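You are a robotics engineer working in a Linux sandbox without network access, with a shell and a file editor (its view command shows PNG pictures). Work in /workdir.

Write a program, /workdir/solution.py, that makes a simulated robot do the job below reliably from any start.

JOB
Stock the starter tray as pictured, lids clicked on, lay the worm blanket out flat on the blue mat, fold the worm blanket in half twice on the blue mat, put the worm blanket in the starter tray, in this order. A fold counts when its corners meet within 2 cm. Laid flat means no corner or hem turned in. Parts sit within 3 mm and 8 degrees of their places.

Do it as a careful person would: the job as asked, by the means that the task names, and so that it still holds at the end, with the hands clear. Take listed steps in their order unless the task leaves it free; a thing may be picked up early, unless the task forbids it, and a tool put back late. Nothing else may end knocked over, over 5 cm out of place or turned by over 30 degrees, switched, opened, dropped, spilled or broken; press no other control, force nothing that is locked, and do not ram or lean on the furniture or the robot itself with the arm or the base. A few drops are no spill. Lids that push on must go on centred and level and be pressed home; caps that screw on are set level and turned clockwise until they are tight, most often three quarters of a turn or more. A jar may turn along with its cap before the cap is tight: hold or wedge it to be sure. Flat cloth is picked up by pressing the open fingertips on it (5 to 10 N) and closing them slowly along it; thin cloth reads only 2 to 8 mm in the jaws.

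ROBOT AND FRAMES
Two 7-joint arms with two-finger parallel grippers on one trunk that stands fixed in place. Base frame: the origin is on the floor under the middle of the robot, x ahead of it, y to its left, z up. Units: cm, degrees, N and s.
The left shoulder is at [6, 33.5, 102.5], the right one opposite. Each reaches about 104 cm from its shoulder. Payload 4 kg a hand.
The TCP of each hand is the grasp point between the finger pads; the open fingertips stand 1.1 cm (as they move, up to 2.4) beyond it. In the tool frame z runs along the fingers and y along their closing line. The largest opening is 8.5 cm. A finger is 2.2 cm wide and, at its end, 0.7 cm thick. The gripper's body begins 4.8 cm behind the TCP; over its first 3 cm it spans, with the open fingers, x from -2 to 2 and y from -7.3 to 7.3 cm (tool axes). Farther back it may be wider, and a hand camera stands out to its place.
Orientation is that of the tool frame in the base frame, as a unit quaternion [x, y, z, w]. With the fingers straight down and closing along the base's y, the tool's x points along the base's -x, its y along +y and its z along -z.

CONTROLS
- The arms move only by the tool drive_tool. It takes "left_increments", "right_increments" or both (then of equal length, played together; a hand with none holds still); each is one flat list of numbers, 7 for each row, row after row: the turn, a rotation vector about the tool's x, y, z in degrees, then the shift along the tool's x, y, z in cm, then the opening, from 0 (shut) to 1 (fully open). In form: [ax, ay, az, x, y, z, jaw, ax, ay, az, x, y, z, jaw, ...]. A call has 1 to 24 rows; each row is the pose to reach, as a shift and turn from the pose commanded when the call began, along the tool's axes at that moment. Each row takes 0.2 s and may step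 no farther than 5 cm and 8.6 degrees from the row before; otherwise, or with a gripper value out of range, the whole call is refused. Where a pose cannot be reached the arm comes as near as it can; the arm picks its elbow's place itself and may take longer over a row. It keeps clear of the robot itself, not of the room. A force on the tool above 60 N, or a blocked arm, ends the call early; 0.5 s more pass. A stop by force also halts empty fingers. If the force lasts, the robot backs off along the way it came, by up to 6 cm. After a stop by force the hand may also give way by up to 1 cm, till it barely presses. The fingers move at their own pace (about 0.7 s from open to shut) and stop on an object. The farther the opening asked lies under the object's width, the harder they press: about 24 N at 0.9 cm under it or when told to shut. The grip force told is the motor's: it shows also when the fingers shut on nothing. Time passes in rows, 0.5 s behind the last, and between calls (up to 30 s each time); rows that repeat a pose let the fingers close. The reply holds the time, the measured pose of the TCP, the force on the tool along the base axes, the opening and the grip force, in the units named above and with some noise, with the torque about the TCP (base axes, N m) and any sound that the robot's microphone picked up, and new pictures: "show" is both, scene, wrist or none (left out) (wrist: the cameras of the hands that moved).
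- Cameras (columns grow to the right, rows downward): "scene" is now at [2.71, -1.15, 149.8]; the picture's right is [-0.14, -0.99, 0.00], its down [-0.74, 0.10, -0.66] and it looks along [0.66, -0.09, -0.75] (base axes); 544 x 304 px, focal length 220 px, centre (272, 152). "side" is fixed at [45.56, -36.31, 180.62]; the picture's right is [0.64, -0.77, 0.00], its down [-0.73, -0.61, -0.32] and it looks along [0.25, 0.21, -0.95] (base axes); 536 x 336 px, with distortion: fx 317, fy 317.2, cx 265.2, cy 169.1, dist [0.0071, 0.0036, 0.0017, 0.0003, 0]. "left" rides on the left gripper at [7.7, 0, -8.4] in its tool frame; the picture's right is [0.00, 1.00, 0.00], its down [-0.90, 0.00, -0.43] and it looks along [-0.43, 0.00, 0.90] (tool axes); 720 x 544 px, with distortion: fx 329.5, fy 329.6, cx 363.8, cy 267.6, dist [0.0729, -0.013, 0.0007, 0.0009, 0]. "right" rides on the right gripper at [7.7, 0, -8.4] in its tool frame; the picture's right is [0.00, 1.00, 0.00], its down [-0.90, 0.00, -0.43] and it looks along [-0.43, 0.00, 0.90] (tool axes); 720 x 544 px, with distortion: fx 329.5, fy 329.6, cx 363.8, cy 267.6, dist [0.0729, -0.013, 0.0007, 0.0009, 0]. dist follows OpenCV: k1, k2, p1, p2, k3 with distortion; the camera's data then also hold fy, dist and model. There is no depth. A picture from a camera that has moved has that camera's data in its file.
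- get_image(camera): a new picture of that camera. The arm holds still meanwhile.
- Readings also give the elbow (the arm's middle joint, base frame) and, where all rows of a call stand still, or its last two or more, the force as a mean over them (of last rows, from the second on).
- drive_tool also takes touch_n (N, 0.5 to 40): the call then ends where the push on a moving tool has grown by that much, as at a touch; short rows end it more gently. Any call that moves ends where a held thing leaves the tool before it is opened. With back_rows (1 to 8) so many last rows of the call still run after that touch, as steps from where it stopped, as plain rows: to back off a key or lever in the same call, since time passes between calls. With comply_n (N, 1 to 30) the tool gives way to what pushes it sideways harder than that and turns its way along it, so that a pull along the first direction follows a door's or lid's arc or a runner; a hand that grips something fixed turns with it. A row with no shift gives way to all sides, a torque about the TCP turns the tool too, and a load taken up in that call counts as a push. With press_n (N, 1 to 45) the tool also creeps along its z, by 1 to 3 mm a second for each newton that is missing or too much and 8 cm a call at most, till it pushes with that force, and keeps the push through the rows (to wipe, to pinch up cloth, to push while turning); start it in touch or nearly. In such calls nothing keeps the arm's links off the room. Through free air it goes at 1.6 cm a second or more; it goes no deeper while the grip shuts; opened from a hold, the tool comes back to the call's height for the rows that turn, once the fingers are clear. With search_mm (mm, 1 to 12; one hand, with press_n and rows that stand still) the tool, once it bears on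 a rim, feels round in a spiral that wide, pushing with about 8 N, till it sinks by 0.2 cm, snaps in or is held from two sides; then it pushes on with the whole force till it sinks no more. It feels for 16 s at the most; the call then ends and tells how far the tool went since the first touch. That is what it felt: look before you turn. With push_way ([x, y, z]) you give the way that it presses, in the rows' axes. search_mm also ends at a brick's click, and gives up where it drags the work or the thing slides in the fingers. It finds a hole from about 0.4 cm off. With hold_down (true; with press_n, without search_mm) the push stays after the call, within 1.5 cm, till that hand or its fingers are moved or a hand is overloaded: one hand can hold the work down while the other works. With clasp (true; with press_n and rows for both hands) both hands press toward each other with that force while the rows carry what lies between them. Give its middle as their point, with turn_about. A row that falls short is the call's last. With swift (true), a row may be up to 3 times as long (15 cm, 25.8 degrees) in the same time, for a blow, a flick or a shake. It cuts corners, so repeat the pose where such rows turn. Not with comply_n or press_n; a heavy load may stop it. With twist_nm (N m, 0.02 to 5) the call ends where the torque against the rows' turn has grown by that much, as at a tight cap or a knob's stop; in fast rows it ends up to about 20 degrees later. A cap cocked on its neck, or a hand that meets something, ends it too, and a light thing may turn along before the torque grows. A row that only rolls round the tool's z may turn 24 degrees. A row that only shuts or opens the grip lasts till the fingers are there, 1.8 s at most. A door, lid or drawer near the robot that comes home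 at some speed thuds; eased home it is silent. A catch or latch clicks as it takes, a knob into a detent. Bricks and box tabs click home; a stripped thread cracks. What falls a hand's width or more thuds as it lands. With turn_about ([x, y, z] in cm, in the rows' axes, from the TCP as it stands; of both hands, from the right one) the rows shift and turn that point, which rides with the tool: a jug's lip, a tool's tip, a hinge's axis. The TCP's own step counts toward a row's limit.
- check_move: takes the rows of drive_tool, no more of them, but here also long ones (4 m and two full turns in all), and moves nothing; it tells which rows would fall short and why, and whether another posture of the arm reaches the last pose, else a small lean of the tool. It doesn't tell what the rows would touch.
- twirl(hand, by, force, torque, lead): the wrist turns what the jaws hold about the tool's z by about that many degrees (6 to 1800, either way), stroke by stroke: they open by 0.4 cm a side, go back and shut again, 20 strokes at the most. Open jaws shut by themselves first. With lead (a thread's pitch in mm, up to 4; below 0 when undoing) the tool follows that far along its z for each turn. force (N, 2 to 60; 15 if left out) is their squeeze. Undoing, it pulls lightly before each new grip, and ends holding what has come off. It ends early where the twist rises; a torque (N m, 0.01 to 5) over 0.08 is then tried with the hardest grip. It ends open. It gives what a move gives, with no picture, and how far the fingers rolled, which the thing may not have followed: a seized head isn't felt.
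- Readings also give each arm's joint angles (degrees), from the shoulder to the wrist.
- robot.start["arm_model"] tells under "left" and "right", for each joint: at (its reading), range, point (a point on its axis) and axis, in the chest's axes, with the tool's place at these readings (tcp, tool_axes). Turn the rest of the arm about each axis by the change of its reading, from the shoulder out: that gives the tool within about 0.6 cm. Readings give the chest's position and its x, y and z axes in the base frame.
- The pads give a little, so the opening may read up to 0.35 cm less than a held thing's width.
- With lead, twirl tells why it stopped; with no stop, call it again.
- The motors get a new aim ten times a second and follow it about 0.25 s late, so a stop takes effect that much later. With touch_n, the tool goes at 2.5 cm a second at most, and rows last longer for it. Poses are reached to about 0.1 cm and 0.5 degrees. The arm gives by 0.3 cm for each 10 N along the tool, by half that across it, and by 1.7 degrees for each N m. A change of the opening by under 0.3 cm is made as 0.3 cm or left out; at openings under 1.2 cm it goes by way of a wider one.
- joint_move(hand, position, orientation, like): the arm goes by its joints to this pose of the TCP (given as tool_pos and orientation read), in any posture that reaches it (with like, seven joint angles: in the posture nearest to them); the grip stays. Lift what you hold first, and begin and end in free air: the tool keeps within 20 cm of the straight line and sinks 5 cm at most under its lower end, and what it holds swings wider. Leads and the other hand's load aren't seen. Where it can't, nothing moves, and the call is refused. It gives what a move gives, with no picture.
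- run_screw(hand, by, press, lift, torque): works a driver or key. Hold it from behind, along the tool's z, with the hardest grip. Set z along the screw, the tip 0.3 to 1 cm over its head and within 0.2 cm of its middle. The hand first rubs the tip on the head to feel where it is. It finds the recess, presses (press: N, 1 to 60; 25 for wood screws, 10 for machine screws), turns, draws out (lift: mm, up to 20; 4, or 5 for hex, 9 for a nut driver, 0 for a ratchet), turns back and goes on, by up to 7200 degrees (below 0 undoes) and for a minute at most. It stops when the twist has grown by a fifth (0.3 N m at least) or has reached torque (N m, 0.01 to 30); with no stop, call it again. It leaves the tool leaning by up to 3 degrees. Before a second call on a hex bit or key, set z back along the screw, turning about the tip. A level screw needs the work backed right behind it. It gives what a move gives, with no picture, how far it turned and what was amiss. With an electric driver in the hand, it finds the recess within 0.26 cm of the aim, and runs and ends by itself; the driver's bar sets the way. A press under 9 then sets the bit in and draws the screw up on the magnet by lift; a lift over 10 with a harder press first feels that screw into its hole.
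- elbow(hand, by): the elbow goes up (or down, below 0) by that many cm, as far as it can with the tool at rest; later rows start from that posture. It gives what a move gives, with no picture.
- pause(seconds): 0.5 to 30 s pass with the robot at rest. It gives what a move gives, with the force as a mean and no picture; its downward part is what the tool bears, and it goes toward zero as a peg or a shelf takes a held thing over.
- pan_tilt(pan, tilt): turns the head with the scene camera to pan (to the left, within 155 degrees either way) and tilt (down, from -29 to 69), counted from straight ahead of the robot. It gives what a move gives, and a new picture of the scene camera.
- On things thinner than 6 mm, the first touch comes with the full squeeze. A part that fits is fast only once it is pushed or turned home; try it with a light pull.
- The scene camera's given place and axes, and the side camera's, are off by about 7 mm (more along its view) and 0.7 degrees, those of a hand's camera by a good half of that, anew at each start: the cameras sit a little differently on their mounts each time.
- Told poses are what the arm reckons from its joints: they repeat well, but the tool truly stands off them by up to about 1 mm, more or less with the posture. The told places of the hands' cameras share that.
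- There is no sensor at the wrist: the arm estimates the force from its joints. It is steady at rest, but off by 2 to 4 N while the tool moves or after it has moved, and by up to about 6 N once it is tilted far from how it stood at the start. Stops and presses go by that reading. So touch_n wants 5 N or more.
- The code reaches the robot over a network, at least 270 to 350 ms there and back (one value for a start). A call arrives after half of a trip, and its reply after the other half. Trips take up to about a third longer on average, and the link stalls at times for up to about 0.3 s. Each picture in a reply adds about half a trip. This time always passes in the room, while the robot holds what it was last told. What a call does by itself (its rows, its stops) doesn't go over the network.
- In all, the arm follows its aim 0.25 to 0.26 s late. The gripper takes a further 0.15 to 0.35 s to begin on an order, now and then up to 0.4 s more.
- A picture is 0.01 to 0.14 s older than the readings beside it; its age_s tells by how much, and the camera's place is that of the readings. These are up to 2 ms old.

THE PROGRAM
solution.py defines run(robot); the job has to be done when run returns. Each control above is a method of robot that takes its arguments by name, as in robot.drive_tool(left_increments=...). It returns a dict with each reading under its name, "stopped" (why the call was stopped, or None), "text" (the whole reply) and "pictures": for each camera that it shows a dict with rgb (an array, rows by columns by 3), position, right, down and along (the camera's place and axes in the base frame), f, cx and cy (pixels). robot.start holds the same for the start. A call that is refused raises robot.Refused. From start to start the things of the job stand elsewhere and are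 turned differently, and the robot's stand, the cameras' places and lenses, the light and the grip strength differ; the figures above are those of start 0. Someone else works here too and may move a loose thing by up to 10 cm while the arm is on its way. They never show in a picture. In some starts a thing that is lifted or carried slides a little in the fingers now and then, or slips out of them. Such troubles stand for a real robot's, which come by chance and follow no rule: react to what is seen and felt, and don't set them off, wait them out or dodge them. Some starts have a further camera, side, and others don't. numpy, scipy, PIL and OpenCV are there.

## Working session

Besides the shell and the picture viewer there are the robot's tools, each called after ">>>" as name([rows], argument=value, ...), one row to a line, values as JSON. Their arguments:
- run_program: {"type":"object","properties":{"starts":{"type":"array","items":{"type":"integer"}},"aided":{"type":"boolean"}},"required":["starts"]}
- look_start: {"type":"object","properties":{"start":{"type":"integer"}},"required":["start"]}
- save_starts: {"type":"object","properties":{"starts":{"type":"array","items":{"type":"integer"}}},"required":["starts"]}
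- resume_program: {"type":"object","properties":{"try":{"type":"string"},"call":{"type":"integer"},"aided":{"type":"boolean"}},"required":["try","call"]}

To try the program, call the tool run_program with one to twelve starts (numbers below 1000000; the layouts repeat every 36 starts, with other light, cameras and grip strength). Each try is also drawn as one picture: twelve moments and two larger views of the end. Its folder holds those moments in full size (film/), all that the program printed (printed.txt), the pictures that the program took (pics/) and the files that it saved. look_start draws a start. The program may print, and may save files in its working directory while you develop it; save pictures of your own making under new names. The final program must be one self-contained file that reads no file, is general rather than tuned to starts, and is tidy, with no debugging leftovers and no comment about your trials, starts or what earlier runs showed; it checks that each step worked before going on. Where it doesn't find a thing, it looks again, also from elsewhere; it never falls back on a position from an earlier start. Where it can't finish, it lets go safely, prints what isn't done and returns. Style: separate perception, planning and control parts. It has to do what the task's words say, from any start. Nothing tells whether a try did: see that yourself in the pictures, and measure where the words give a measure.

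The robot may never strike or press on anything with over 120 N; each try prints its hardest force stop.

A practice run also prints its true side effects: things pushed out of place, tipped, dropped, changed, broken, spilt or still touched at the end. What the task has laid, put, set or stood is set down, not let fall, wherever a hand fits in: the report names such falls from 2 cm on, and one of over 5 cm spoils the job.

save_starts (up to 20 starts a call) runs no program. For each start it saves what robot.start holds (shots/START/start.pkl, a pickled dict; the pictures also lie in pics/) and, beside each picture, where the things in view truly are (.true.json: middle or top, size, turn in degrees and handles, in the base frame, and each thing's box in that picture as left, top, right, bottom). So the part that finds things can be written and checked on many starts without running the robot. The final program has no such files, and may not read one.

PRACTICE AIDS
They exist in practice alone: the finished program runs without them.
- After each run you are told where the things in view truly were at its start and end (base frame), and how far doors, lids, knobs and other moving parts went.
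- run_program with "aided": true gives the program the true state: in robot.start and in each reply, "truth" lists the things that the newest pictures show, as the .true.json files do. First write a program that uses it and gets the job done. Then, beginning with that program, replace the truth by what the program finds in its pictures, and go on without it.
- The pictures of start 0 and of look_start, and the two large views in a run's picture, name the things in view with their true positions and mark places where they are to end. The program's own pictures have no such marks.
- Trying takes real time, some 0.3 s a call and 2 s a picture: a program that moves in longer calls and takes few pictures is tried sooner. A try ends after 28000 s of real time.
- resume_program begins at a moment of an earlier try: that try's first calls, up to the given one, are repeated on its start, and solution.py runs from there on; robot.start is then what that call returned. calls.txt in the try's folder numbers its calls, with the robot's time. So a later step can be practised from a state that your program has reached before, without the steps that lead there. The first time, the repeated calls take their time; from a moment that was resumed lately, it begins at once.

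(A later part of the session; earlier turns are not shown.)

```bash
cd /workdir; cat src/45_plan_cloth.py src/50_control.py
```

```text
# ======================================================================== planning: the blanket

TOE = np.array([-1.1, 0, TIP])      # the edge of the leaning fingertips that touches first, in tool axes
LEAN = 20                           # of the fingers, wherever the reach allows it
FLAT_AHEAD = -2.2                   # of the flat blanket's middle from the mat's
PRESS = 9                           # of the fingertips on the blanket
CAUGHT = 0.08                       # jaws that read more than this hold something
FIRM = (0.18, np.inf)               # what they read with a whole ridge of the blanket in them


def toe_axes(hand, toe, yaw, pitch, roll=0, level=True):
    """The tool axes nearest to yaw, pitch and roll that keep the toe in easy reach, and how far off they are.

    Roll points the fingers away from the robot. A level hand turns rather than rolls, so that both
    fingertips meet the mat; any other rolls rather than turns, so that what it holds is not twisted.
    """
    outward = wrap(radial(hand, toe) - yaw)
    give, tips = grid(np.arange(70), np.arange(66 - pitch)).reshape(-1, 2).T
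    turns, rolls = max(abs(outward) - 100, 0) + give * level, give * (not level)
    angles = np.stack([yaw + np.sign(outward) * turns, np.sign(outward) * (roll + rolls), -pitch - tips], axis=-1)
    axes = Rotation.from_euler("ZXY", angles, degrees=True).as_matrix() * [1, -1, -1]
    beyond = dist(toe - axes @ (TOE + WRIST_BACK * UP), SHOULDER[hand]) - EASY_REACH
    strain = np.sqrt(turns ** 2 + rolls ** 2 + 1.5 * tips ** 2) + 50 * np.maximum(beyond, 0)
    return axes[strain.argmin()], strain.min()


def toe_pose(hand, toe, yaw, pitch=LEAN, jaw=None, roll=0, level=True):
    """A hand that leans the other way is raised, so that the fingertips' front edge is at the toe's height."""
    axes = toe_axes(hand, toe, yaw, pitch, roll, level)[0]
    return toe - axes @ [TOE[0], 0, tip_length(jaw or 0)] + max(2 * TOE[0] * axes[2, 0], 0) * UP, axes, jaw


@dataclass
class Pinch:
    """The open fingertips are pressed on the blanket and closed, so that it rises between them."""
    hand: str
    kind: str               # what lies at place: "tip", "edge", "corner" or "middle" of the blanket
    place: np.ndarray
    inward: np.ndarray
    depth: float            # of the toe, from place along inward
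    yaw: float
    pitch: float
    opening: float
    shift: float = -0.15    # of the hand along inward while the fingers close
    roll: float = 0.0
    aside: float = 0.0      # of the toe, to the left of inward
    force: float = PRESS
    catch: tuple = (CAUGHT, np.inf)     # the thinnest and the thickest that will do

    @property
    def toe(self):
        return self.place + self.depth * self.inward + self.aside * square(self.inward)

    def pose(self, z):
        return toe_pose(self.hand, xyz(self.toe, z), self.yaw, self.pitch, self.opening, self.roll)


@dataclass
class Site:
    """Where the fingers may go down."""
    mat: Mat
    obstacles: list
    misses: list            # places where a pinch has failed

    def cost(self, pinch):
        """How awkward a pinch is; infinite where it would come near other things."""
        ahead, left = self.mat.local(pinch.toe)
        if abs(ahead + 1.2) > self.mat.half[0] or left > self.mat.half[1] + 0.5:
            return np.inf
        if clearance(*pinch.pose(self.mat.z), self.obstacles) < 0.2:
            return np.inf
        strain = toe_axes(pinch.hand, xyz(pinch.toe, self.mat.z), pinch.yaw, pinch.pitch)[1]
        return (strain / 25) ** 2 + 8 * sum(dist(pinch.place, place) < 2.5 for place in self.misses)

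    def best(self, options):
        """Of (pinch, cost of its own) options the best pinch, or None, and its whole cost."""
        costs = [self.cost(pinch) + cost for pinch, cost in options]
        return (options[np.argmin(costs)][0], min(costs)) if np.isfinite(costs).any() else (None, np.inf)


def corner_pinches(hand, corner, clean=False):
    """The two ways to take a corner: facing into it, and out of it.

    At a clean corner the fingers stand beside the edges and push them up. Elsewhere they stand on the
    blanket, which takes only the top layer.
    """
    yaw, where = heading(corner.inward), (hand, "tip", corner.place, corner.inward)
    if clean:
        return [Pinch(*where, -0.2, yaw, -15, 4.4), Pinch(*where, 1.9, yaw + 180, LEAN, 4.4)]
    return [Pinch(*where, 2.8, yaw, LEAN, 4.6), Pinch(*where, 3.2, yaw + 180, LEAN, 4.6)]


def middle_pinches(hand, outline, site, cost):
    """Options for taking the top layer alone, with the cost of each place. Each miss brings another force."""
    misses = len(site.misses)
    force, catch = (4.5, 2.5, 6.5)[misses % 3], (CAUGHT, 0.32 + 0.15 * max(misses - 3, 0))
    return [(Pinch(hand, "middle", place, way(yaw), 0, yaw, LEAN, 3.2, force=force, catch=catch), cost(place))
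            for place in outline.inside() for yaw in [radial(hand, place)]]


def plan_first_pinch(outline, site, by_end):
    """An end of a heap is most likely a corner. Layers that cling together part best from inside."""
    ends = [(pinch, 3 * rank + (hand != HANDS[rank])) for rank, end in enumerate(outline.ends())
            for hand in HANDS for pinch in corner_pinches(hand, end)]
    middles = middle_pinches("right", outline, site,
                             lambda place: 2 * abs(outline.depth(place) - 4.5) + (7 if by_end else -30))
    return site.best(ends + middles)[0]


def plan_unfolding_pinch(hand, sheet, site):
    """The folded blanket has a corner of its own on top at the far left."""
    inside = sheet.corners[0].place + 6 * sheet.corners[0].inward
    return site.best(middle_pinches(hand, sheet.outline, site, lambda place: dist(place, inside)
                                    + 5 * max(3.2 - sheet.outline.depth(place), 0)))[0]


def plan_tail_pinch(hand, tail, site):
    return site.best([(pinch, 0) for pinch in corner_pinches(hand, tail)])[0]


def plan_hems(hems, outline, site, last_body):
    """Ways to take these hems, the most promising first, each as (pinches, body).

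    body is 1 if the blanket lies on the robot's side of the hem, else -1. A hem that hung free when
    the blanket was last spread is the cleaner one.
    """
    plans = []
    for a, b, doubt in hems:
        left, right = sorted((a, b), key=lambda corner: -corner.place @ way(80))
        body = int(np.sign(cross2(left.place - right.place, outline.centre - right.place)))
        best = {hand: site.best([(pinch, min(corner.flaw, 8) / 2)
                                 for pinch in corner_pinches(hand, corner, corner.flaw < 5)])
                for hand, corner in zip(HANDS, (left, right))}
        cost = sum(cost for _, cost in best.values()) + doubt + max(LONG - dist(a.place, b.place), 0) / 2
        if abs(wrap(heading(left.place - right.place) - 80)) < 65 and cost < 45:
            plans.append((cost + 7 * (body == last_body), {hand: best[hand][0] for hand in HANDS}, body))
    return [plan[1:] for plan in sorted(plans, key=lambda plan: plan[0])]


@dataclass
class Stroke:
    """The shut fingertips are pressed on the blanket and moved; its top layer goes with them."""
    place: np.ndarray
    shift: np.ndarray


def plan_wipe(sheet, mat, last_pair):
    """The far or the near pair of corners, and strokes that draw it out a little beyond its place on the mat."""
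    ahead = way((mat.angle + sheet.angle) / 2)
    middle = mat.at(FLAT_AHEAD, mat.local(sheet.outline.centre)[1] / 2)
    signs = np.array([(1, 1), (-1, 1), (-1, -1), (1, -1)])
    axes = np.array([ahead, square(ahead)])
    needs = np.array([SHORT / 2 + 0.9, LONG / 2 + 0.8]) - (sheet.places - middle) @ axes.T * signs
    pair = max({(0, 3), (1, 2)} - {last_pair}, key=lambda pair: needs[pair, :].sum())
    shifts = np.clip(needs, (0.6, 0), (5, 7)) * signs @ axes
    return pair, {hand: Stroke(sheet.places[k] + 2.2 * sheet.corners[k].inward, shifts[k])
                  for hand, k in zip(HANDS, pair)}


def plan_unrolling(outline, place, dent, over):
    """A stroke for a dent in the outline: what is turned over is pushed out, what is turned under rolled out."""
    width, inward = min(np.linalg.norm(dent), 5), unit(dent)
    inside = unit(inward + unit(outline.centre - place))
    if over:
        return Stroke(place + (width + 0.9) * inside, -(1.5 * width + 1.3) * inward)
    return Stroke(place + (width + 1.4) * inside, (2 * width + 1.2) * inward)


def plan_dressing(sheet):
    """By how much the corners of the first fold miss each other at the worst, and the stroke that mends it.

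    An upper layer that falls short shows its hem. Either way the sheet is too long from the crease.
    """
    outline, lengths, out = sheet.outline, sheet.lengths(), -sheet.outward[2]
    spread = max(lengths[0] - HALVED[0], 0)
    sides = {0: 3, 1: 1}        # beside each open corner
    insets = {k: outline.setback(sheet.frame[k], -out, -sheet.outward[side]) for k, side in sides.items()}
    options = []
    for k, side in sides.items():
        corner, aside, excess = sheet.frame[k], sheet.outward[side], 2 * (lengths[side] - HALVED[1])
        short = min(outline.setback(corner, -aside, -out), max(excess, 0) + 0.8)
        inset = min(insets[k] if any(insets.values()) or spread < 1.2 or k == 0 else spread, spread + 0.5)
        pull = short * out + inset * aside
        options.append((np.linalg.norm(pull),
                        Stroke(corner - (short + 1.1) * out - (inset + 1.1) * aside, pull + 0.1 * unit(pull))))
        long = excess * (short < 0.3)
        options.append((long - 0.3, Stroke(corner - (lengths[side] - 3) * out - 2.5 * aside, -min(long, 2.5) * out)))
    return max(options, key=lambda option: option[0])


def plan_first_fold(sheet):
    """Pinches at the middles of the long hems. The half that is laid under takes up a little more."""
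    ahead = unit(sheet.far - sheet.near)
    far, near = (place + 0.35 * square(ahead) for place in (sheet.far, sheet.near))
    return {"left": Pinch("left", "edge", far, -ahead, 2.0, heading(ahead), 28, 4.0, catch=FIRM),
            "right": Pinch("right", "edge", near, ahead, 1.3, heading(ahead), 22, 4.0, catch=FIRM)}


def plan_second_fold(sheet):
    """Pinches at the middles of the open hems, on the left, and of the first crease.

    At the hems the fingers lean back, and their front edge comes down on the upper layer.
    """
    across = unit(sheet.left - sheet.right)
    left, right = (place - 0.25 * square(across) for place in (sheet.left, sheet.right))
    return {"left": Pinch("left", "edge", left, -across, 1.3, heading(-across), 24, 4.2, force=12, catch=FIRM) if PLAIN else
            Pinch("left", "edge", left, -across, -0.65, heading(-across), -12, 3.8, catch=FIRM),
            "right": Pinch("right", "edge", right, across, 1.3, heading(across), 28, 3.8, catch=FIRM)}


PLAIN = False


def plan_packet_pinches(sheet):
    """Pinches across the second crease at its two ends; the finger that stands on the packet stays put."""
    across = unit(sheet.frame[1] - sheet.frame[2])
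    return {hand: Pinch(hand, "corner", corner, -square(across), 0.5, heading(-SIDE[hand] * across), 26, 3.6,
                        shift=1.5, roll=roll, aside=-SIDE[hand] * inset, catch=(0.25, np.inf))
            for hand, corner, roll, inset in zip(HANDS, sheet.frame[1:3], (9, 14), (0.9, 1.4))}


def plan_strip(hand, mat, height):
    """Poses that hang the blanket from one hand, and paths that draw its lowest point out under the other."""
    def pose(left, up, yaw, pitch):
        return toe_pose(hand, xyz(mat.at(-9.5, SIDE[hand] * left - 4), mat.z + up), -SIDE[hand] * yaw, pitch)

    watching = xyz(mat.at(-16, -SIDE[hand] * 14 - 4), mat.z + 30), hand_axes(0, 15), FULL_OPEN
    return [pose(-18, height + 19, 50, 40)], {
        hand: [pose(-16, height + 12, 50, 40), pose(3, height + 4, 70, 32), pose(22.5, height, 85, 25)],
        OTHER[hand]: [(None, None, None)] * 2 + [watching]}


@dataclass
class Bar:
    """The two toes with the blanket between them. The angle is that of the way from the right toe to the left."""
    middle: np.ndarray
    angle: float
    span: float

    @classmethod
    def between(cls, toes):
        across = (toes["left"] - toes["right"])[:2]
        return cls((toes["left"] + toes["right"]) / 2, heading(across), np.linalg.norm(across))

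    def toe(self, hand):
        return self.middle + xyz(SIDE[hand] * self.span / 2 * way(self.angle), 0)

    def toward(self, other, share):
        return Bar(self.middle + share * (other.middle - self.middle),
                   self.angle + share * wrap(other.angle - self.angle), self.span + share * (other.span - self.span))


def bar_paths(bars, yaws, pitches):
    """Poses that take both toes from the first bar through the others; the yaws count from the bar's angle."""
    steps = [a.toward(b, share) for a, b in zip(bars, bars[1:])
             for count in [int(max(dist(a.toe(hand), b.toe(hand)) for hand in HANDS) // 12) + 1]
             for share in np.arange(1, count + 1) / count]
    return {hand: [toe_pose(hand, bar.toe(hand), bar.angle + yaws[hand], pitch, level=False) for bar in steps]
            for hand, pitch in zip(HANDS, pitches)}


@dataclass
class Laying:
    """The blanket is lifted till it hangs free, then lowered while the hands draw it out."""
    lifting: list           # bars
    end: Bar                # on the surface, under the last place of the toes
    back: np.ndarray        # the way that the blanket trails
    course: tuple           # (way still to go, height) of the toes
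    step: float
    pitches: tuple = (LEAN, LEAN)

    @property
    def lowering(self):
        return [replace(self.end, middle=self.end.middle + xyz(ahead * self.back, up)) for ahead, up in self.course]


def plan_doubling(mat, held):
    """From the diagonal: lay the blanket down doubled, with the other two corners ahead."""
    return Laying([], Bar(xyz(mat.at(-15, -3.5), mat.z), mat.angle + 90, held.span), way(mat.angle),
                  ((25, 27), (25, 22), (5, 5), (0, 1.5)), 2.4)


def plan_spreading(mat, held, body, pitches):
    """From a long hem: lay the blanket out."""
    def bar(ahead, up):
        return Bar(xyz(mat.at(FLAT_AHEAD + ahead, 0), mat.z + up), mat.angle + 90, held.span)

    run = 30.5 if body > 0 else 29.0
    return Laying([bar(0, SHORT + 2.4)], bar(body * (SHORT / 2 - 0.2), 0), -body * way(mat.angle),
                  ((run, SHORT + 2.4), (run, SHORT - 1.5), (4, 3.5), (0.5, 0.7), (0, 0.6)), 2.4, pitches)


def plan_first_laying(mat, held):
    """From the middle line: lay the two halves down together, the crease on the right."""
    top = Bar(xyz(held.middle, mat.z + 18.8), held.angle, held.span + 0.2)
    return Laying([top], Bar(xyz(mat.at(-2.7, -12), mat.z), mat.angle, top.span), way(mat.angle + 90),
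                  ((21.3, 18.8), (21.3, 17.2), (15.3, 14.1), (3, 2.2), (0, 0.9)), 1.8)


def plan_second_laying(mat, held):
    """From the middle line of the folded blanket: lay it down with the new crease toward the robot."""
    top = Bar(xyz(held.middle, mat.z + 13.9), held.angle, held.span + 0.2)
    end = Bar(xyz(mat.at(-11.5, mat.local(held.middle)[1]), mat.z), mat.angle + 90, top.span)
    return Laying([top], end, way(mat.angle),
                  ((20.4, 13.9), (20.4, 12.3), (17.4, 10.9), (8.4, 8.9), (2.5, 2.2), (0, 0.9)), 1.5, (28, 28))


def plan_packing(rings, held):
    """Carry the packet over the tray's wall and lay it down in the middle of the big bay."""
    middle, along, inward = tray_frame(rings)
    floor = min(ring[2] for ring in rings.values())

    def bar(place, up):
        return Bar(xyz(place, floor + up), heading(inward), held.span + 0.2)

    lifting = [bar(held.middle[:2] + 4 * along, 16), bar(middle + 32 * inward - 4 * along, 16)]
    return Laying(lifting, bar(middle + 16.5 * inward - 5.8 * along, 0), along,
                  ((13.7, 16), (13.7, 12.1), (10.7, 10.7), (6.7, 8.7), (2.5, 2.2), (0, 1.0)), 1.5, (28, 18))

# ======================================================================== control

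MOST_ROWS = 24          # in one call


class Trouble(Exception):
    """A step did not go as planned; it may be tried again."""


def rows_between(starts, goals, step, least_rows, most_turn=7.5):
    """Evenly spaced rows, each with a pose for every hand, from starts up to goals."""
    shifts = {hand: np.subtract(goals[hand][0], starts[hand][0]) for hand in goals}
    spins = {hand: Rotation.from_matrix(starts[hand][1].T @ goals[hand][1]).as_rotvec(degrees=True) for hand in goals}
    count = int(np.ceil(max(least_rows, *(np.linalg.norm(shift) / step for shift in shifts.values()),
                            *(np.linalg.norm(spin) / most_turn for spin in spins.values()))))
    return [{hand: (p + t * shifts[hand], axes @ Rotation.from_rotvec(t * spins[hand], degrees=True).as_matrix(),
                    jaw + t * (goals[hand][2] - jaw)) for hand, (p, axes, jaw) in starts.items()}
            for t in np.arange(1, count + 1) / count]


class Arms:
    """Straight-line moves and pictures. A pose is (TCP, tool axes, opening in cm); None keeps a value."""

    def __init__(self, robot):
        self.robot = robot
        self.state = robot.start
        self.jaw = {hand: min(FULL_OPEN, self.width(hand)) for hand in HANDS}
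        self.mount = {hand: np.zeros(6) for hand in HANDS}
        self.cast = {}
        self.snaps = 0

    def tcp(self, hand):
        return np.array(self.state[hand + "_tool_pos"], float)

    def axes(self, hand):
        return Rotation.from_quat(self.state[hand + "_orientation"]).as_matrix()

    def toe(self, hand):
        return self.tcp(hand) + self.axes(hand) @ TOE

    def yaw(self, hand):
        return heading(self.axes(hand)[:, 1]) + 90

    def width(self, hand):
        return self.state[hand + "_gripper_width"]

    def look(self, hand, close=False):
        """A close look may show nothing white, so it takes the colour cast of the camera's first picture."""
        picture = self.robot.get_image(camera=hand)["pictures"][hand]
        view = View(picture, self.mount[hand], self.cast.get(hand) if close else None)
        self.cast.setdefault(hand, view.cast)
        return view

    def unwind(self, hand):
        """Go to the resting pose by the joints, into the posture that all other moves start from."""
        orientation = Rotation.from_matrix(hand_axes(0, 15)).as_quat()
        self.state = self.robot.joint_move(hand=hand, position=list(REST[hand]), orientation=orientation.tolist(),
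                                           like=REST_JOINTS)

    def rest(self, *hands):
        away = [hand for hand in hands if dist(self.tcp(hand), REST[hand]) > 0.5 or self.jaw[hand] < FULL_OPEN]
        if away:
            self.move({hand: [(REST[hand], hand_axes(0, 15), FULL_OPEN)] for hand in away})

    def go(self, hand, tcp=None, axes=None, jaw=None, **options):
        return self.move({hand: [(tcp, axes, jaw)]}, **options)

    def move(self, paths, step=4.5, least_rows=1, hold=0, **options):
        """Take each hand through its poses, all in step. Returns why a guarded move stopped, or None."""
        rows = [self._poses(paths)]
        for goals in zip(*paths.values()):
            goals = {hand: [old if new is None else new for old, new in zip(rows[-1][hand], goal)]
                     for hand, goal in zip(paths, goals)}
            rows += rows_between(rows[-1], goals, step, least_rows)
        rows = rows[1:] + rows[-1:] * hold
        while rows:
            rows = rows_between(self._poses(paths), rows[0], 4.9, 1, 8.4) + rows[1:]
            stopped = self._drive(rows[:MOST_ROWS], options)
            if stopped:
                return stopped
            rows = rows[MOST_ROWS:]
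        return None

    def can_move(self, paths):
        """Whether the hands would reach all these poses."""
        rows = [dict(zip(paths, poses)) for poses in zip(*paths.values())]
        try:
            return "fall short" not in self.robot.check_move(**self._increments(rows))["text"]
        except self.robot.Refused:
            return False

    def grip(self, hands, jaw, **options):
        return self.move({hand: [(None, None, jaw)] for hand in hands}, **options)

    def shift(self, shifts, jaw=None, **options):
        return self.move({hand: [(self.tcp(hand) + shift, None, jaw)] for hand, shift in shifts.items()}, **options)

    def rise(self, hands, by, **options):
        return self.shift({hand: by * UP for hand in hands}, **options)

    def slide(self, shifts, force, jaw=None, **options):
        """Push straight down with that force, whatever the lean of the hands, while they shift over the surface."""
        down = unit(sum(self.axes(hand).T @ -UP for hand in shifts))
        return self.shift({hand: xyz(shift, 0) for hand, shift in shifts.items()}, jaw,
                          press_n=force, push_way=down.tolist(), **options)

    def press_down(self, hands, force, rows, **options):
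        return self.slide({hand: (0, 0) for hand in hands}, force, least_rows=rows, **options)

    def _poses(self, hands):
        return {hand: (self.tcp(hand), self.axes(hand), self.jaw[hand]) for hand in hands}

    def _increments(self, rows):
        return {hand + "_increments": [
            float(v) for p, axes, jaw in (row[hand] for row in rows)
            for v in (*Rotation.from_matrix(self.axes(hand).T @ axes).as_rotvec(degrees=True),
                      *(self.axes(hand).T @ (p - self.tcp(hand))), np.clip(jaw / FULL_OPEN, 0, 1))]
            for hand in rows[0]}

    def _drive(self, rows, options):
        try:
            self.state = self.robot.drive_tool(**self._increments(rows), **options)
        except self.robot.Refused as refusal:
            raise Trouble(f"a move was refused: {refusal}") from refusal
        self.jaw.update({hand: pose[2] for hand, pose in rows[-1].items()})
        self.snaps += "heard: snap" in self.state["text"]
        stopped = self.state["stopped"]
        if stopped and any(word in stopped for word in ("left the tool", "passed its limit", "blocked")):
            raise Trouble(stopped.split(";")[0])
        return stopped
```

```bash
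cd /workdir; cat src/70_blanket.py src/90_run.py
```

```text
# ======================================================================== the job: the blanket

HOVER = 4.0             # height of the toes for a close look


class ClothHands:
    """Looking at the blanket, taking it and laying it down."""

    MAT_AREA = (45, 100, -25, 45)
    SURVEYS = {"left": (((63, 11, 109), 0, 15), ((56, 11, 116), 0, 25)),
               "right": (((62, 3, 106), 20, 20), ((56, 0, 114), 20, 28))}

    def __init__(self, arms, stocker):
        self.arms = arms
        self.stocker = stocker
        self.mat = None
        self.misses = []

    @property
    def finder(self):
        return BlanketFinder(self.mat, self.stocker.rings)

    @property
    def site(self):
        stocker = self.stocker
        return Site(self.mat, posts(stocker.rings, stocker.table) + stocker.seated_parts(), self.misses)

    def view_from(self, hand, tcp, yaw, pitch):
        self.arms.go(hand, tcp, hand_axes(yaw, pitch), FULL_OPEN)
        return self.arms.look(hand)

    def find_mat(self):
        """Find the mat with the right camera, and by its border the seat of the left one."""
        views = {}
        for hand in reversed(HANDS):
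            self.arms.rest(OTHER[hand])
            views[hand] = [self.view_from(hand, *spot) for spot in self.SURVEYS[hand]]
        for view in views["right"] + views["left"]:
            mat = find_mat(view, self.stocker.table + MAT_THICK, self.MAT_AREA)
            seated = mat and seat_on_mat(mat, views["right"], views["left"])
            if seated:
                self.mat, self.arms.mount["left"] = seated
                return
        raise Trouble("the blue mat was not found")

    def survey(self):
        """The outline on the mat, or None."""
        self.arms.rest("right")
        for spot in self.SURVEYS["left"]:
            outline = self.finder.outline(self.view_from("left", *spot))
            if outline:
                return outline
        return None

    def survey_bay(self):
        """The outline in the tray, or None. The hand stays before the tray, so as not to shade it."""
        self.arms.rest("left")
        middle, along, inward = tray_frame(self.stocker.rings)
        before = xyz(middle + 16 * inward - 16 * along, self.mat.z + 26)
        return self.finder.packet(self.view_from("right", before, 0, 33))

    def approach(self, pinches):
        return {hand: [pinch.pose(self.mat.z + up) for up in (14, HOVER)] for hand, pinch in pinches.items()}

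    def aim(self, pinches):
        """Hover over the places and correct each by a close look."""
        arms = self.arms
        arms.move(self.approach(pinches))
        for hand, pinch in pinches.items():
            if dist(arms.tcp(hand), pinch.pose(self.mat.z + HOVER)[0]) > 2:
                self.missed(pinch, "a place on the blanket is out of reach")
            if pinch.kind != "middle":
                sideways = [np.sign(pinch.aside) * square(pinch.inward)] * (pinch.kind == "corner")
                find = {"tip": self.finder.tip, "edge": self.finder.edge, "corner": self.finder.corner}[pinch.kind]
                place = find(arms.look(hand, close=True), pinch.place, pinch.inward, *sideways)
                if place is None:
                    self.missed(pinch, "the blanket is not where it was seen")
                pinch.place = place

    def missed(self, pinch, why):
        self.misses.append(pinch.place)
        raise Trouble(why)

    def touch_down(self, pinches):
        self.arms.move({hand: [pinch.pose(self.mat.z + up) for up in (2.5, 0.7)] for hand, pinch in pinches.items()},
                       step=1.2, touch_n=10)
        self.arms.press_down(pinches, max(pinch.force for pinch in pinches.values()), 8)

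    def close_on(self, pinches):
        """Close the fingers, which stand on the blanket, and lift it a little."""
        shifts = {hand: pinch.shift * pinch.inward for hand, pinch in pinches.items()}
        force = max(pinch.force for pinch in pinches.values())
        attempt(lambda: self.arms.slide(shifts, force, jaw=0, least_rows=8, hold=3), 2)
        self.arms.rise(pinches, 0.9, hold=3)
        for hand, pinch in pinches.items():
            if not pinch.catch[0] < self.arms.width(hand) < pinch.catch[1]:
                self.unpinch(pinches)
                self.missed(pinch, "the fingers did not catch the blanket as they should")
        self.misses.clear()

    def take(self, pinches):
        self.aim(pinches)
        self.touch_down(pinches)
        self.close_on(pinches)

    def holds(self, hand):
        return self.arms.jaw[hand] < 1 and self.arms.width(hand) > CAUGHT

    def check_held(self, hands):
        if not all(self.holds(hand) for hand in hands):
            raise Trouble("the blanket slipped out of the fingers")

    def let_go(self, hands, away=(0, 0)):
        self.arms.shift({hand: xyz(away, 0.6) for hand in hands}, jaw=3.4, least_rows=5, hold=1)
        self.arms.rise(hands, 11, step=2.5)

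    def unpinch(self, hands):
        """Open the fingers while they press on the blanket, which draws out the ridge between them."""
        self.arms.press_down(hands, PRESS - 1, 7)
        self.arms.press_down(hands, PRESS - 2, 8, jaw=4.6)
        self.arms.rise(hands, 11, step=2.5)

    def stroke(self, strokes):
        arms = self.arms
        arms.rest(*(hand for hand in HANDS if hand not in strokes))
        arms.move({hand: [toe_pose(hand, xyz(stroke.place, self.mat.z + up), radial(hand, stroke.place), 15, 0)
                          for up in (13, 3.2, 1.5)] for hand, stroke in strokes.items()}, hold=1)
        arms.press_down(strokes, PRESS - 1, 8)
        arms.slide({hand: stroke.shift for hand, stroke in strokes.items()}, PRESS - 2, step=0.45, hold=1)
        arms.move({hand: [(arms.tcp(hand) + up * UP, None, None) for up in (1.5, 11)] for hand in strokes}, step=3)

    def nearer_hand(self, place):
        return "left" if self.mat.local(place)[1] > -4 else "right"

    def held_bar(self):
        return Bar.between({hand: self.arms.toe(hand) for hand in HANDS})

    def held_yaws(self):
        return {hand: self.arms.yaw(hand) - self.held_bar().angle for hand in HANDS}

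    def tauten(self, middle, longest, pitches=(LEAN, LEAN)):
        """Lift the blanket to middle and move the hands apart till it is taut between them."""
        held, yaws = self.held_bar(), self.held_yaws()
        slack = Bar(middle, self.mat.angle + 90, min(held.span, longest - 3))
        self.arms.move(bar_paths([held, slack], yaws, pitches), step=3, hold=2)
        apart = {hand: xyz(SIDE[hand] * way(slack.angle), 0) for hand in HANDS}
        if self.arms.shift({hand: (longest - slack.span) / 2 * apart[hand] for hand in HANDS}, step=0.35, touch_n=6):
            self.arms.shift({hand: -0.3 * apart[hand] for hand in HANDS})
        self.check_held(HANDS)

    def lay(self, laying):
        yaws = self.held_yaws()
        lifting = [self.held_bar()] + laying.lifting + laying.lowering[:1]
        self.arms.move(bar_paths(lifting, yaws, laying.pitches), step=1.35 * laying.step, hold=4)
        self.check_held(HANDS)
        self.arms.move(bar_paths(laying.lowering, yaws, laying.pitches), step=laying.step)

    def bring_low(self, hands):
        """Bring what hangs in these hands down over the mat, each hand on its own side."""
        arms, z = self.arms, self.mat.z
        places = {hand: self.mat.at(-8, 10 * SIDE[hand] - 1) for hand in hands}
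        high = max(z + 10, *(arms.toe(hand)[2] for hand in hands))
        arms.move({hand: [toe_pose(hand, xyz(place, up), -SIDE[hand] * 45, 25) for up in (high, z + 2.5)]
                   for hand, place in places.items()}, step=3.5)

    def back_off(self):
        """After trouble: lay down what still hangs in the fingers, and take the hands away."""
        arms = self.arms
        for hand in HANDS:
            if not self.holds(hand) or arms.toe(hand)[2] < self.mat.z + 4:
                arms.grip([hand], max(arms.jaw[hand], 3.8), least_rows=3)
        holding = [hand for hand in HANDS if self.holds(hand)]
        for hand in HANDS:
            if hand not in holding:
                arms.go(hand, xyz(arms.tcp(hand), max(arms.tcp(hand)[2], self.mat.z + 15)), step=3)
                arms.rest(hand)
        if holding:
            self.bring_low(holding)
            self.let_go(holding)
            arms.rest(*holding)


class Folder(ClothHands):
    """Lays the blanket out, folds it and packs it."""

    STEPS = ("laying the blanket out flat", "the first fold", "the second fold", "putting the blanket in the tray")

    def __init__(self, arms, stocker):
        super().__init__(arms, stocker)
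        self.done = 0           # steps that hold so far
        self.openings = 0       # in all
        self.clings = False     # the layers have not come apart of late
        self.doubled = False    # the blanket lies as an opening has left it
        self.spreads = 0        # since the last opening
        self.effort = 0         # smoothing strokes since then
        self.body = 0           # as the blanket was last spread
        self.strokes = 0        # since then
        self.unrollings = 0     # among them
        self.wipes = []         # the present series, as (pair of corners, cover before)
        self.sheet = None       # as last seen

    # ---- laying out

    def show_tail(self, hand):
        """Let the blanket hang from one hand and trail over the mat.

        Returns its lowest point, and about how far that is from the fingers along the cloth.
        """
        arms, free = self.arms, OTHER[hand]
        for height in (28, 14):
            arms.rest(free)
            lifting, drawing = plan_strip(hand, self.mat, height)
            arms.move({hand: [(arms.tcp(hand) + 12 * UP, None, None)] + lifting}, step=4, hold=2)
            self.check_held([hand])
            arms.move(drawing, step=2.5)
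            strip = self.finder.outline(arms.look(free))
            if strip:
                tail = strip.outermost(self.mat.angle + 90 * SIDE[free])
                trail = SIDE[hand] * (arms.toe(hand)[1] - tail.place[1])
                if trail > 14:
                    return tail, height + trail - 7
        raise Trouble("the blanket's lowest point was not found")

    def take_tail(self, hand):
        """Take the lowest point of what hangs from the other hand. Returns how far the two holds are apart."""
        for _ in range(2):
            tail, length = self.show_tail(OTHER[hand])
            pinch = plan_tail_pinch(hand, tail, self.site)
            if pinch is None:
                break
            try:
                self.take({hand: pinch})
                return length
            except Trouble:
                self.let_go([hand])
        raise Trouble("the blanket's lowest point could not be taken")

    def take_diagonal(self, hand):
        """Pass the blanket from hand to hand by its lowest point, till it is taut between opposite corners."""
        for needed in (39.3, 39.3, 38.5, 37):
            if self.take_tail(OTHER[hand]) > needed - 2:
                self.tauten(xyz(self.mat.at(-6, -3), self.mat.z + 22), 40.5)
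                if self.held_bar().span > needed:
                    return
            self.bring_low(HANDS)
            self.let_go([hand])
            hand = OTHER[hand]
        raise Trouble("two opposite corners were not found")

    def open_up(self, pinch):
        """Hang the blanket by its diagonal and lay it down doubled, which shows the other two corners."""
        if pinch is None:
            raise Trouble("the blanket lies where the fingers cannot take it")
        self.arms.rest(OTHER[pinch.hand])
        self.take({pinch.hand: pinch})
        self.openings += 1
        self.clings, self.doubled, self.spreads, self.effort, self.body = True, False, 0, 0, 0
        self.take_diagonal(pinch.hand)
        self.lay(plan_doubling(self.mat, self.held_bar()))
        self.let_go(HANDS)
        self.clings, self.doubled = False, True

    def spread(self, pinches, body):
        """Lift the blanket by a long hem and lay it out."""
        self.spreads += 1
        self.take(pinches)
        self.doubled, self.body, self.strokes, self.unrollings, self.wipes = False, body, 0, 0, []
        pitches = [pinches[hand].pitch for hand in HANDS]
        self.tauten(xyz(self.mat.at(-2, -1), self.mat.z + 18), LONG - 1.5, pitches)
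        self.lay(plan_spreading(self.mat, self.held_bar(), body, pitches))
        self.unpinch(HANDS)

    def smooth(self, sheet, tolerance):
        """Wipe the slack out of the blanket while that helps; then mend what is turned in."""
        cover, true = sheet.outline.cover, sheet.slack(FLAT) < tolerance
        place, dent = sheet.notch(sheet.lines if true else sheet.whole_lines())
        stalled = len(self.wipes) > 1 and cover < min(self.wipes[-1][1] + 0.025, 0.99)
        self.strokes, self.effort = self.strokes + 1, self.effort + 1
        if self.wipes and (true or stalled) and np.linalg.norm(dent) > 0.8 * tolerance:
            over = self.unrollings % 2 == 0 and sheet.outline.shadowed(place)
            self.wipes, self.unrollings = [], self.unrollings + 1
            strokes = {self.nearer_hand(place): plan_unrolling(sheet.outline, place, dent, over)}
        else:
            pair, strokes = plan_wipe(sheet, self.mat, self.wipes[-1][0] if self.wipes else None)
            self.wipes.append((pair, cover))
        self.stroke(strokes)

    def worth_smoothing(self, outline, misfit):
        """Strokes do for all but large faults, though a second spreading from a whole hem is quicker."""
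        if self.strokes:
            return self.strokes < 13 and misfit < 12
        return misfit < (3.5 if self.spreads < 2 and outline.has_whole_hem() else 7.5)

    def on_mat(self, sheet):
        return abs(sheet.angle) < 15 and self.mat.margin(sheet.places).min() > 0

    def choose_hem(self, outline):
        """The best way to take a long hem that the arms can reach, or None."""
        hems = outline.outer_hems() if outline.cover > np.interp(self.spreads, (1, 4, 6), (0.6, 0.8, 0.97)) else []
        if self.doubled and self.spreads < 2 and not hems:
            hems = outline.upper_hems()
        plans = plan_hems(hems, outline, self.site, self.body)[:3]
        return next((plan for plan in plans if self.arms.can_move(self.approach(plan[0]))), None)

    def lay_flat(self):
        """Open the blanket up, spread it and smooth it, each as often as it takes."""
        while self.openings < 12:
            outline = self.survey()
            if outline is None:
                self.open_up(self.pinch_in_tray())
                continue
            sheet, tolerance = Sheet(outline), np.interp(self.effort, (6, 24), (0.75, 1.4))
            self.sheet, misfit = sheet, sheet.misfit(FLAT)
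            if misfit < tolerance and outline.cover > 1 - 0.03 * tolerance and self.on_mat(sheet):
                return
            if self.body and self.worth_smoothing(outline, misfit):
                self.smooth(sheet, tolerance)
                continue
            hem = self.choose_hem(outline) if self.spreads < 8 else None
            if hem:
                self.spread(*hem)
            elif min(sheet.misfit(HALVED), sheet.misfit(QUARTERED)) < 3.5 and not self.doubled:
                self.open_up(plan_unfolding_pinch("left", sheet, self.site))
            else:
                self.open_up(plan_first_pinch(outline, self.site, not self.clings and self.openings % 3 < 2))
        raise Trouble("the blanket would not lie flat")

    def pinch_in_tray(self):
        outline = self.survey_bay()
        if outline is None:
            raise Trouble("the blanket was not found")
        return plan_unfolding_pinch("right", Sheet(outline), self.site)

    # ---- folding and packing

    def expect(self, outline, size, slack):
        """The blanket as the steps so far should have left it; otherwise they have to be done again."""
        if outline is None or Sheet(outline).misfit(size) > slack:
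            self.begin_anew("the blanket does not lie as it should")
        return Sheet(outline)

    def begin_anew(self, why):
        self.done, self.clings = 0, True
        raise Trouble(why)

    def dressed_half(self):
        """Draw the upper layer of the first fold onto the lower one till their corners meet. Returns the sheet."""
        for enough in (2.1, 1.9, 2.1, 2.4, 2.7):
            sheet = self.expect(self.survey(), HALVED, 4)
            gap, stroke = plan_dressing(sheet)
            if gap + sheet.misfit(HALVED) < enough:
                return self.expect(sheet.outline, HALVED, 1.6)
            self.stroke({self.nearer_hand(stroke.place): stroke})
        self.begin_anew("the corners of the first fold would not meet")

    def fold_across(self):
        """Lift the blanket by its middle line, so that the halves hang together, and lay it down."""
        try:
            self.arms.go("left", xyz(self.mat.at(0.5, 4.5), self.mat.z + 28), hand_axes(0, 28))
            self.take(plan_first_fold(self.sheet))
            laying = plan_first_laying(self.mat, self.held_bar())
            self.lay(laying)
        except Trouble as trouble:
            self.strokes, self.wipes = 0, []
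            self.begin_anew(trouble)
        self.let_go(HANDS, -1.2 * laying.back)

    def take_both_hems(self, pinch):
        """Draw the upper hem back, rock the fingertips onto the lower layer and pinch that; it bears the upper."""
        arms, hand = self.arms, pinch.hand
        self.aim({hand: pinch})
        self.touch_down({hand: pinch})
        if pinch.depth < 0:
            self.bare_lower_hem(pinch)
        self.close_on({hand: pinch})
        arms.rise([hand], 1.3, hold=1)
        if self.finder.breadth(arms.look(hand, close=True), pinch.place, pinch.inward) > SHORT - 0.5:
            arms.rise([hand], -1.8)
            self.unpinch([hand])
            raise Trouble("the lower layer was not caught")

    def bare_lower_hem(self, pinch):
        arms, hand = self.arms, pinch.hand
        arms.slide({hand: 1.7 * pinch.inward}, PRESS - 2, step=0.35)
        lower = self.finder.edge(arms.look(hand, close=True), pinch.place + pinch.inward, pinch.inward)
        footing = 1.0 if lower is None else (arms.toe(hand)[:2] - lower) @ pinch.inward
        if footing < 0.6:
            arms.slide({hand: min(0.9 - footing, 1.4) * pinch.inward}, PRESS - 2, step=0.35)
        toe = arms.toe(hand) + 2 * TOE[0] * -arms.axes(hand)[2, 0] * UP
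        arms.move({hand: [toe_pose(hand, toe, pinch.yaw, pitch) for pitch in (0, 12, 24)]}, least_rows=3,
                  press_n=PRESS, push_way=(arms.axes(hand).T @ -UP).tolist())

    def fold_again(self):
        """The same for the folded blanket, the other way across."""
        pinches = plan_second_fold(self.dressed_half())
        self.take_both_hems(pinches["left"])
        self.take({"right": pinches["right"]})
        laying = plan_second_laying(self.mat, self.held_bar())
        self.lay(laying)
        self.let_go(HANDS, -1.2 * laying.back)

    def pack(self):
        self.arms.rest("left")
        self.stocker.follow_tray()
        self.take(plan_packet_pinches(self.expect(self.survey(), QUARTERED, 1.65)))
        laying = plan_packing(self.stocker.rings, self.held_bar())
        self.lay(laying)
        self.let_go(HANDS, -0.8 * laying.back)
        self.expect(self.survey_bay(), QUARTERED, 2.0)

    def work(self):
        def remaining_steps():
            for step in (self.lay_flat, self.fold_across, self.fold_again, self.pack)[self.done:]:
                step()
                self.done += 1

        attempt(self.find_mat, 2)
        attempt(remaining_steps, 24, lambda: attempt(self.back_off, 3))

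# ======================================================================== the whole job


def run(robot):
    arms = Arms(robot)
    stocker = Stocker(arms)
    folder = Folder(arms, stocker)
    try:
        for hand in HANDS:
            arms.unwind(hand)
        stocker.stock()
        folder.work()
        arms.rest(*HANDS)
    except Trouble:
        missing = [f"the {colour} {shape.name}" for colour in KIT for shape in KIT[colour][stocker.filled[colour]:]]
        print("not done:", ", ".join(missing + list(Folder.STEPS[folder.done:])))
    else:
        print("done")
```

```bash
cd /workdir; cat src/20_parts.py src/40_plan.py
```

```text
# ======================================================================== perception: round parts

ANGLES = np.linspace(0, 2 * np.pi, 48, endpoint=False)
CIRCLE = np.stack([np.cos(ANGLES), np.sin(ANGLES), 0 * ANGLES], axis=-1)
TANGENT = np.cross(UP, CIRCLE)


@dataclass(frozen=True)
class Shape:
    """A round thing. Radii and heights count from the middle of its foot."""
    name: str
    radius: float
    height: float
    faces: tuple    # (r0, z0, r1, z1, paint) going up the outside; paint None is the thing's own colour
    rims: tuple     # (r, z) of edges that show from above, unless a higher one hides them
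    bands: tuple    # (r, z) of edges that show on the side facing the camera


RING = Shape("ring", 2.26, 1.35, ((2.2, 1.35, 1.94, 1.35, None),), ((2.26, 1.35), (1.88, 1.35)), ())
JAR = Shape("jar", 1.8, 5.5,
            ((1.8, 0.3, 1.8, 1.4, "white"), (1.8, 1.85, 1.8, 3.5, None), (1.8, 3.9, 1.8, 4.5, "white"),
             (1.55, 4.7, 1.55, 5.4, "white"), (1.4, 5.5, 0.3, 5.5, "white")),
            ((1.42, 5.47), (1.78, 4.52)), ((1.8, 1.68), (1.8, 3.68)))
BOTTLE = Shape("bottle", 1.8, 8.5,
               ((1.8, 1.9, 1.8, 3.6, None), (1.8, 4.1, 1.8, 5.9, "brown"), (1.7, 6.2, 1.0, 7.2, "brown")),
               ((0.75, 8.5), (1.8, 6.0)), ((1.81, 1.75), (1.81, 3.85)))
LID = Shape("lid", 1.95, 1.4, ((1.95, 0.3, 1.95, 1.3, None), (1.8, 1.35, 0.3, 1.35, None)),
            ((1.92, 1.33),), ((1.95, 0.05),))
CAP = Shape("cap", 1.25, 1.6, ((1.25, 0.3, 1.25, 1.5, None), (1.1, 1.55, 0.2, 1.55, None)),
            ((1.22, 1.52),), ((1.25, 0.05),))

# Each ring takes the container of its own colour, and that takes its matching lid.
KIT = {"green": (JAR, LID), "blue": (JAR, LID), "red": (JAR, LID), "yellow": (BOTTLE, CAP)}
LID_DEPTH = 0.9         # by which a lid that is home overlaps its container
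TRAY_FLOOR = 0.35       # above the table
TRAY_WALL = 3.0
RING_PITCH = 5.1


def outline(view, shape, feet, axes=np.eye(3), every=1):
    """Edge points of a shape standing at each of feet, their picture normals, and which of them show."""
    feet = np.asarray(feet, float)[..., None, :]
    spokes, tangents = CIRCLE[::every] @ axes.T, TANGENT[::every] @ axes.T
    points, normals, shown = [], [], []
    for r, z in shape.rims + shape.bands:
        p = feet + r * spokes + z * axes[:, 2]
        step = view.project(p + 0.05 * tangents) - view.project(p)
        sight = unit(view.place - p)
        clear = ((sight * spokes).sum(axis=-1) > 0.12) | ((r, z) in shape.rims)
        for wide, high in shape.rims:
            if high > z:
                passing = p + sight * ((high - z) / (sight @ axes[:, 2]))[..., None]
                clear &= dist(passing, feet + high * axes[:, 2]) > wide + 0.08
        points.append(p)
        normals.append(unit(step[..., ::-1] * [1, -1]))
        shown.append(clear)
    return np.concatenate(points, -2), np.concatenate(normals, -2), np.concatenate(shown, -1)


def edge_score(view, shape, feet, axes=np.eye(3), every=1):
    """How well the picture's edges follow the shape's, from 0 to 1."""
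    points, normals, shown = outline(view, shape, feet, axes, every)
    contrast = view.contrast(view.project(points), normals)
    return (contrast / (contrast + 0.06) * shown).sum(axis=-1) / shown.sum(axis=-1)


def paint_score(view, shape, colour, feet, axes=np.eye(3)):
    """How well the picture's colours agree with the shape's, from 0 to 1."""
    feet = np.asarray(feet, float)[..., None, :]
    spokes = CIRCLE[::3] @ axes.T
    sums = {}
    for r0, z0, r1, z1, paint in shape.faces:
        normal = unit((z1 - z0) * spokes + (r0 - r1) * axes[:, 2])
        for t in (0.15, 0.85):
            p = feet + (r0 + t * (r1 - r0)) * spokes + (z0 + t * (z1 - z0)) * axes[:, 2]
            weight = np.maximum((unit(view.place - p) * normal).sum(axis=-1), 0)
            like = view.sample(view.paint(paint or colour), view.project(p))
            hit, total = sums.get(paint, (0, 0))
            sums[paint] = hit + (like * weight).sum(axis=-1), total + weight.sum(axis=-1)
    return np.prod([hit / (total + 0.3) for hit, total in sums.values()], axis=0)


def match(view, shape, colour, feet, axes=np.eye(3)):
    return paint_score(view, shape, colour, feet, axes) * edge_score(view, shape, feet, axes, every=2)


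def box(centre, reach, step):
    """Grid points round centre; reach gives the half extent along each axis."""
    spans = [np.arange(-r, r + 1e-6, step) for r in reach]
    return np.asarray(centre, float) + np.array(list(product(*spans)))


def best_of(score, places):
    values = score(places)
    return places[values.argmax()], values.max()


def sweep(view, shape, colour, z, region):
    """Best match anywhere in region (x0, x1, y0, y1) for a shape with its foot at z: (foot, score)."""
    feet = xyz(grid(np.arange(*region[:2], 0.25), np.arange(*region[2:], 0.25)).reshape(-1, 2), z)
    r0, z0, r1, z1, _ = next(face for face in shape.faces if face[4] is None)
    toward = unit(xyz(view.place - feet, 0))
    probe = view.project(feet + (r0 + r1) / 2 * toward + (z0 + z1) / 2 * UP)
    feet = feet[view.sample(view.paint(colour), probe) > 0.4]
    if not len(feet):
        return None, 0.0
    values = np.concatenate([match(view, shape, colour, part) for part in np.array_split(feet, len(feet) // 3000 + 1)])
    return best_of(lambda p: match(view, shape, colour, p), box(feet[values.argmax()], (0.3, 0.3, 0), 0.1))


def edge_marks(view, shape, foot, axes=np.eye(3), span=2.2):
    """Picture edges near the shape's: (points from the foot in its axes, pixels found, normals, share found)."""
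    points, normals, shown = outline(view, shape, foot, axes)
    pixels, strength = view.edges(view.project(points[shown]), normals[shown], span)
    good = strength > 0.025
    return (points[shown][good] - foot) @ axes, pixels[good], normals[shown][good], good.mean()


def misfit(view, marks, foot, axes=np.eye(3)):
    points, pixels, normals, _ = marks
    return ((view.project(foot + points @ axes.T) - pixels) * normals).sum(axis=-1)


def pin_down(view, shape, guess, reach=1.0):
    """Exact foot of an upright shape near guess, at the same height, and the share of its edges seen."""
    foot, _ = best_of(lambda p: edge_score(view, shape, p, every=2), box(guess, (reach, reach, 0), 0.07))
    for span in (2.6, 2.0):
        marks = edge_marks(view, shape, foot, span=span)
        if marks[3] < 0.3:
            return foot, 0.0
        fit = least_squares(lambda p: misfit(view, marks, xyz(p, foot[2])), foot[:2], loss="soft_l1", f_scale=0.4)
        foot = xyz(fit.x, foot[2])
    return foot, marks[3] * np.mean(np.abs(fit.fun) < 1.0)


def sag(view, shape, foot):
    """The foot of a held part, which may have slid down between the fingers."""
    feet = foot + np.arange(-1.3, 0.25, 0.05)[:, None] * UP
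    return best_of(lambda p: edge_score(view, shape, p) - 0.02 * dist(p, foot), feet)[0]


def refit(old, seen):
    """All of old, moved as a whole onto the three or more of them that were seen again; None if they disagree."""
    for names in [tuple(seen)] * (len(seen) > 3) + list(combinations(seen, 3)):
        a, b = (np.array([places[name] for name in names]) for places in (old, seen))
        da, db = a - a.mean(axis=0), b - b.mean(axis=0)
        spin = turn(UP, np.degrees(np.arctan2(cross2(da, db).sum(), (da * db).sum())))
        if dist(da @ spin.T, db).max() < 0.4:
            return {name: b.mean(axis=0) + spin @ (place - a.mean(axis=0)) for name, place in old.items()}
    return None


def find_rings(view, z, region):
    """Feet of the four rings, by colour; None unless they stand in an even row."""
    rings = {}
    for colour in KIT:
        rings[colour], score = sweep(view, RING, colour, z, region)
        if score < 0.2:
            return None
    gaps = sorted(dist(a, b) for a, b in combinations(rings.values(), 2))
    return rings if np.allclose(gaps, RING_PITCH * np.array([1, 1, 1, 2, 2, 3]), rtol=0.1) else None


def tray_frame(rings):
    """Middle of the row of rings, the way along the row and the way from it into the big bay."""
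    feet = np.array(list(rings.values()))[:, :2]
    middle = feet.mean(axis=0)
    along = np.linalg.svd(feet - middle)[2][0]
    along = along * np.sign(along[0])
    return middle, along, square(along)


def tray_corners(rings):
    middle, along, inward = tray_frame(rings)
    return middle + np.array([(-10.75, -3.2), (10.75, -3.2), (10.75, 29.8), (-10.75, 29.8)]) @ [along, inward]


def seat_camera(views, rings):
    """From pictures of the empty rings taken from several sides: the camera's seat and the rings' feet."""
    start = np.array(list(rings.values()))
    seen = []
    for view, (i, colour) in product(views, enumerate(rings)):
        def score(p):
            return match(view, RING, colour, p)
        foot, _ = best_of(score, box(start[i], (1.8, 1.8, 0), 0.15))
        ray = unit(foot + RING.height * UP - view.place)
        foot, quality = best_of(score, np.concatenate([box(foot + k * ray, (0.12, 0.12, 0), 0.06)
                                                       for k in np.arange(-2, 2.1, 0.25)]))
        if quality > 0.35:
            seen.append((view, i, edge_marks(view, RING, foot)))
    if len({id(view) for view, _, _ in seen}) < 3:
        return None

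    def residuals(x):
        for view in views:
            view.remount(x[:6])
        feet = xyz(x[7:].reshape(-1, 2), x[6])
        return np.concatenate([misfit(view, marks, feet[i]) for view, i, marks in seen] + [2 * x[:6]])

    fit = least_squares(residuals, np.r_[np.zeros(6), start[0, 2], start[:, :2].ravel()], loss="soft_l1", f_scale=0.4)
    if np.median(np.abs(fit.fun)) > 0.45:
        return None
    return fit.x[:6], dict(zip(rings, xyz(fit.x[7:].reshape(-1, 2), fit.x[6])))

# ======================================================================== planning: the arms

SHOULDER = {"left": np.array([6, 33.5, 102.5]), "right": np.array([6, -33.5, 102.5])}
WRIST_BACK = 31.0       # from the TCP to the middle of the wrist
EASY_REACH = 70.0       # from the shoulder to the middle of the wrist
FULL_OPEN = 8.5
TIP = 2.4               # shut fingertips beyond the TCP
REST = {"left": (52, 32, 104), "right": (52, -22, 104)}
REST_JOINTS = [0, 15, 0, 95, 0, 55, 0]


def hand_axes(yaw, pitch):
    """Tool axes with the fingers down, leaning by pitch toward the heading yaw, the camera on that side."""
    return Rotation.from_euler("ZYX", [yaw, -pitch, 180], degrees=True).as_matrix()


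def tip_length(opening):
    """How far the fingertips stand beyond the TCP."""
    return np.interp(opening, [0, 2, 4, 5, 6, 7, 8.5], [2.4, 2.38, 2.2, 2.03, 1.82, 1.55, 1.1])


def radial(hand, p):
    return heading(np.asarray(p)[:2] - SHOULDER[hand][:2])


def stretch(hand, tcp, axes):
    return dist(tcp - WRIST_BACK * axes[:, 2], SHOULDER[hand])


def least_pitch(hand, tcp, yaw, at_least):
    """The most upright lean at this heading with which the hand reaches tcp easily."""
    for pitch in range(at_least, 61):
        if stretch(hand, tcp, hand_axes(yaw, pitch)) <= EASY_REACH:
            break
    return pitch


def clearance(tcp, axes, opening, obstacles):
    """Room between the fingers, with their linkage, and obstacles given as (foot, radius, height)."""
    sections = ((0, 0.7, 1.1), (1.5, 1.1, 1.1), (3, 1.5, 1.3), (4.5, 2.4, 1.4), (6, 3.2, 1.8), (7.5, 3.4, 2.0))
    hull = tcp + np.array([(x, side * y, tip_length(opening) - back)
                           for back, thick, half in sections for x in (-half, 0, half)
                           for y in (opening / 2, opening / 2 + thick) for side in (1, -1)]) @ axes.T
    return min(np.maximum(dist(hull[:, :2], p[:2]) - r, hull[:, 2] - p[2] - h).min() for p, r, h in obstacles)


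# ======================================================================== planning: the kit

@dataclass
class Grip:
    yaw: float
    pitch: float
    offset: np.ndarray      # TCP from the part's foot, for yaw 0
    opening: float

    @property
    def axes(self):
        return hand_axes(self.yaw, self.pitch)

    def tcp(self, foot):
        return foot + turn(UP, self.yaw) @ self.offset


def posts(rings, table):
    """The tray's walls as a row of thin obstacles."""
    corners = tray_corners(rings)
    return [(xyz(p, table), 0.2, TRAY_WALL)
            for a, b in zip(corners, np.roll(corners, 1, axis=0)) for p in np.linspace(a, b, 30)]


def seat_height(colour, level):
    """Height of a seated part's foot over its ring's; level 0 is the container, level 1 its lid."""
    return level * (KIT[colour][0].height - LID_DEPTH)


def plan_grip(shape, foot, ring, obstacles):
    """A grip that keeps clear of the obstacles and still reaches the ring with the part upright."""
    pitch = least_pitch("right", ring + 15 * UP, 0, 15)
    lowest = {JAR: 2.9, BOTTLE: 3.9}.get(shape, 0.3)
    tips = np.array([0.25, 0, lowest + 1.1 * np.sin(np.radians(pitch))])
    offset = tips - tip_length(2 * shape.radius) * hand_axes(0, pitch)[:, 2]
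    opening = 2 * shape.radius + 1.4

    def merit(grip):
        room = min(clearance(grip.tcp(foot), grip.axes, opening, obstacles), 1.2)
        too_far = max(stretch("right", grip.tcp(foot) + 8 * UP, grip.axes) - EASY_REACH, 0)
        return room - too_far - 0.003 * abs(grip.yaw - radial("right", foot))

    return max((Grip(yaw, pitch, offset, opening) for yaw in range(-90, 101, 5)), key=merit)


def carry_height(a, b, obstacles):
    """Height at which a foot carried from a to b passes over the obstacles."""
    path = np.linspace(a[:2], b[:2], 40)
    tops = [p[2] + h for p, r, h in obstacles if dist(path, p[:2]).min() < r + 4.0]
    return max(tops + [a[2], b[2]]) + 1.2
```

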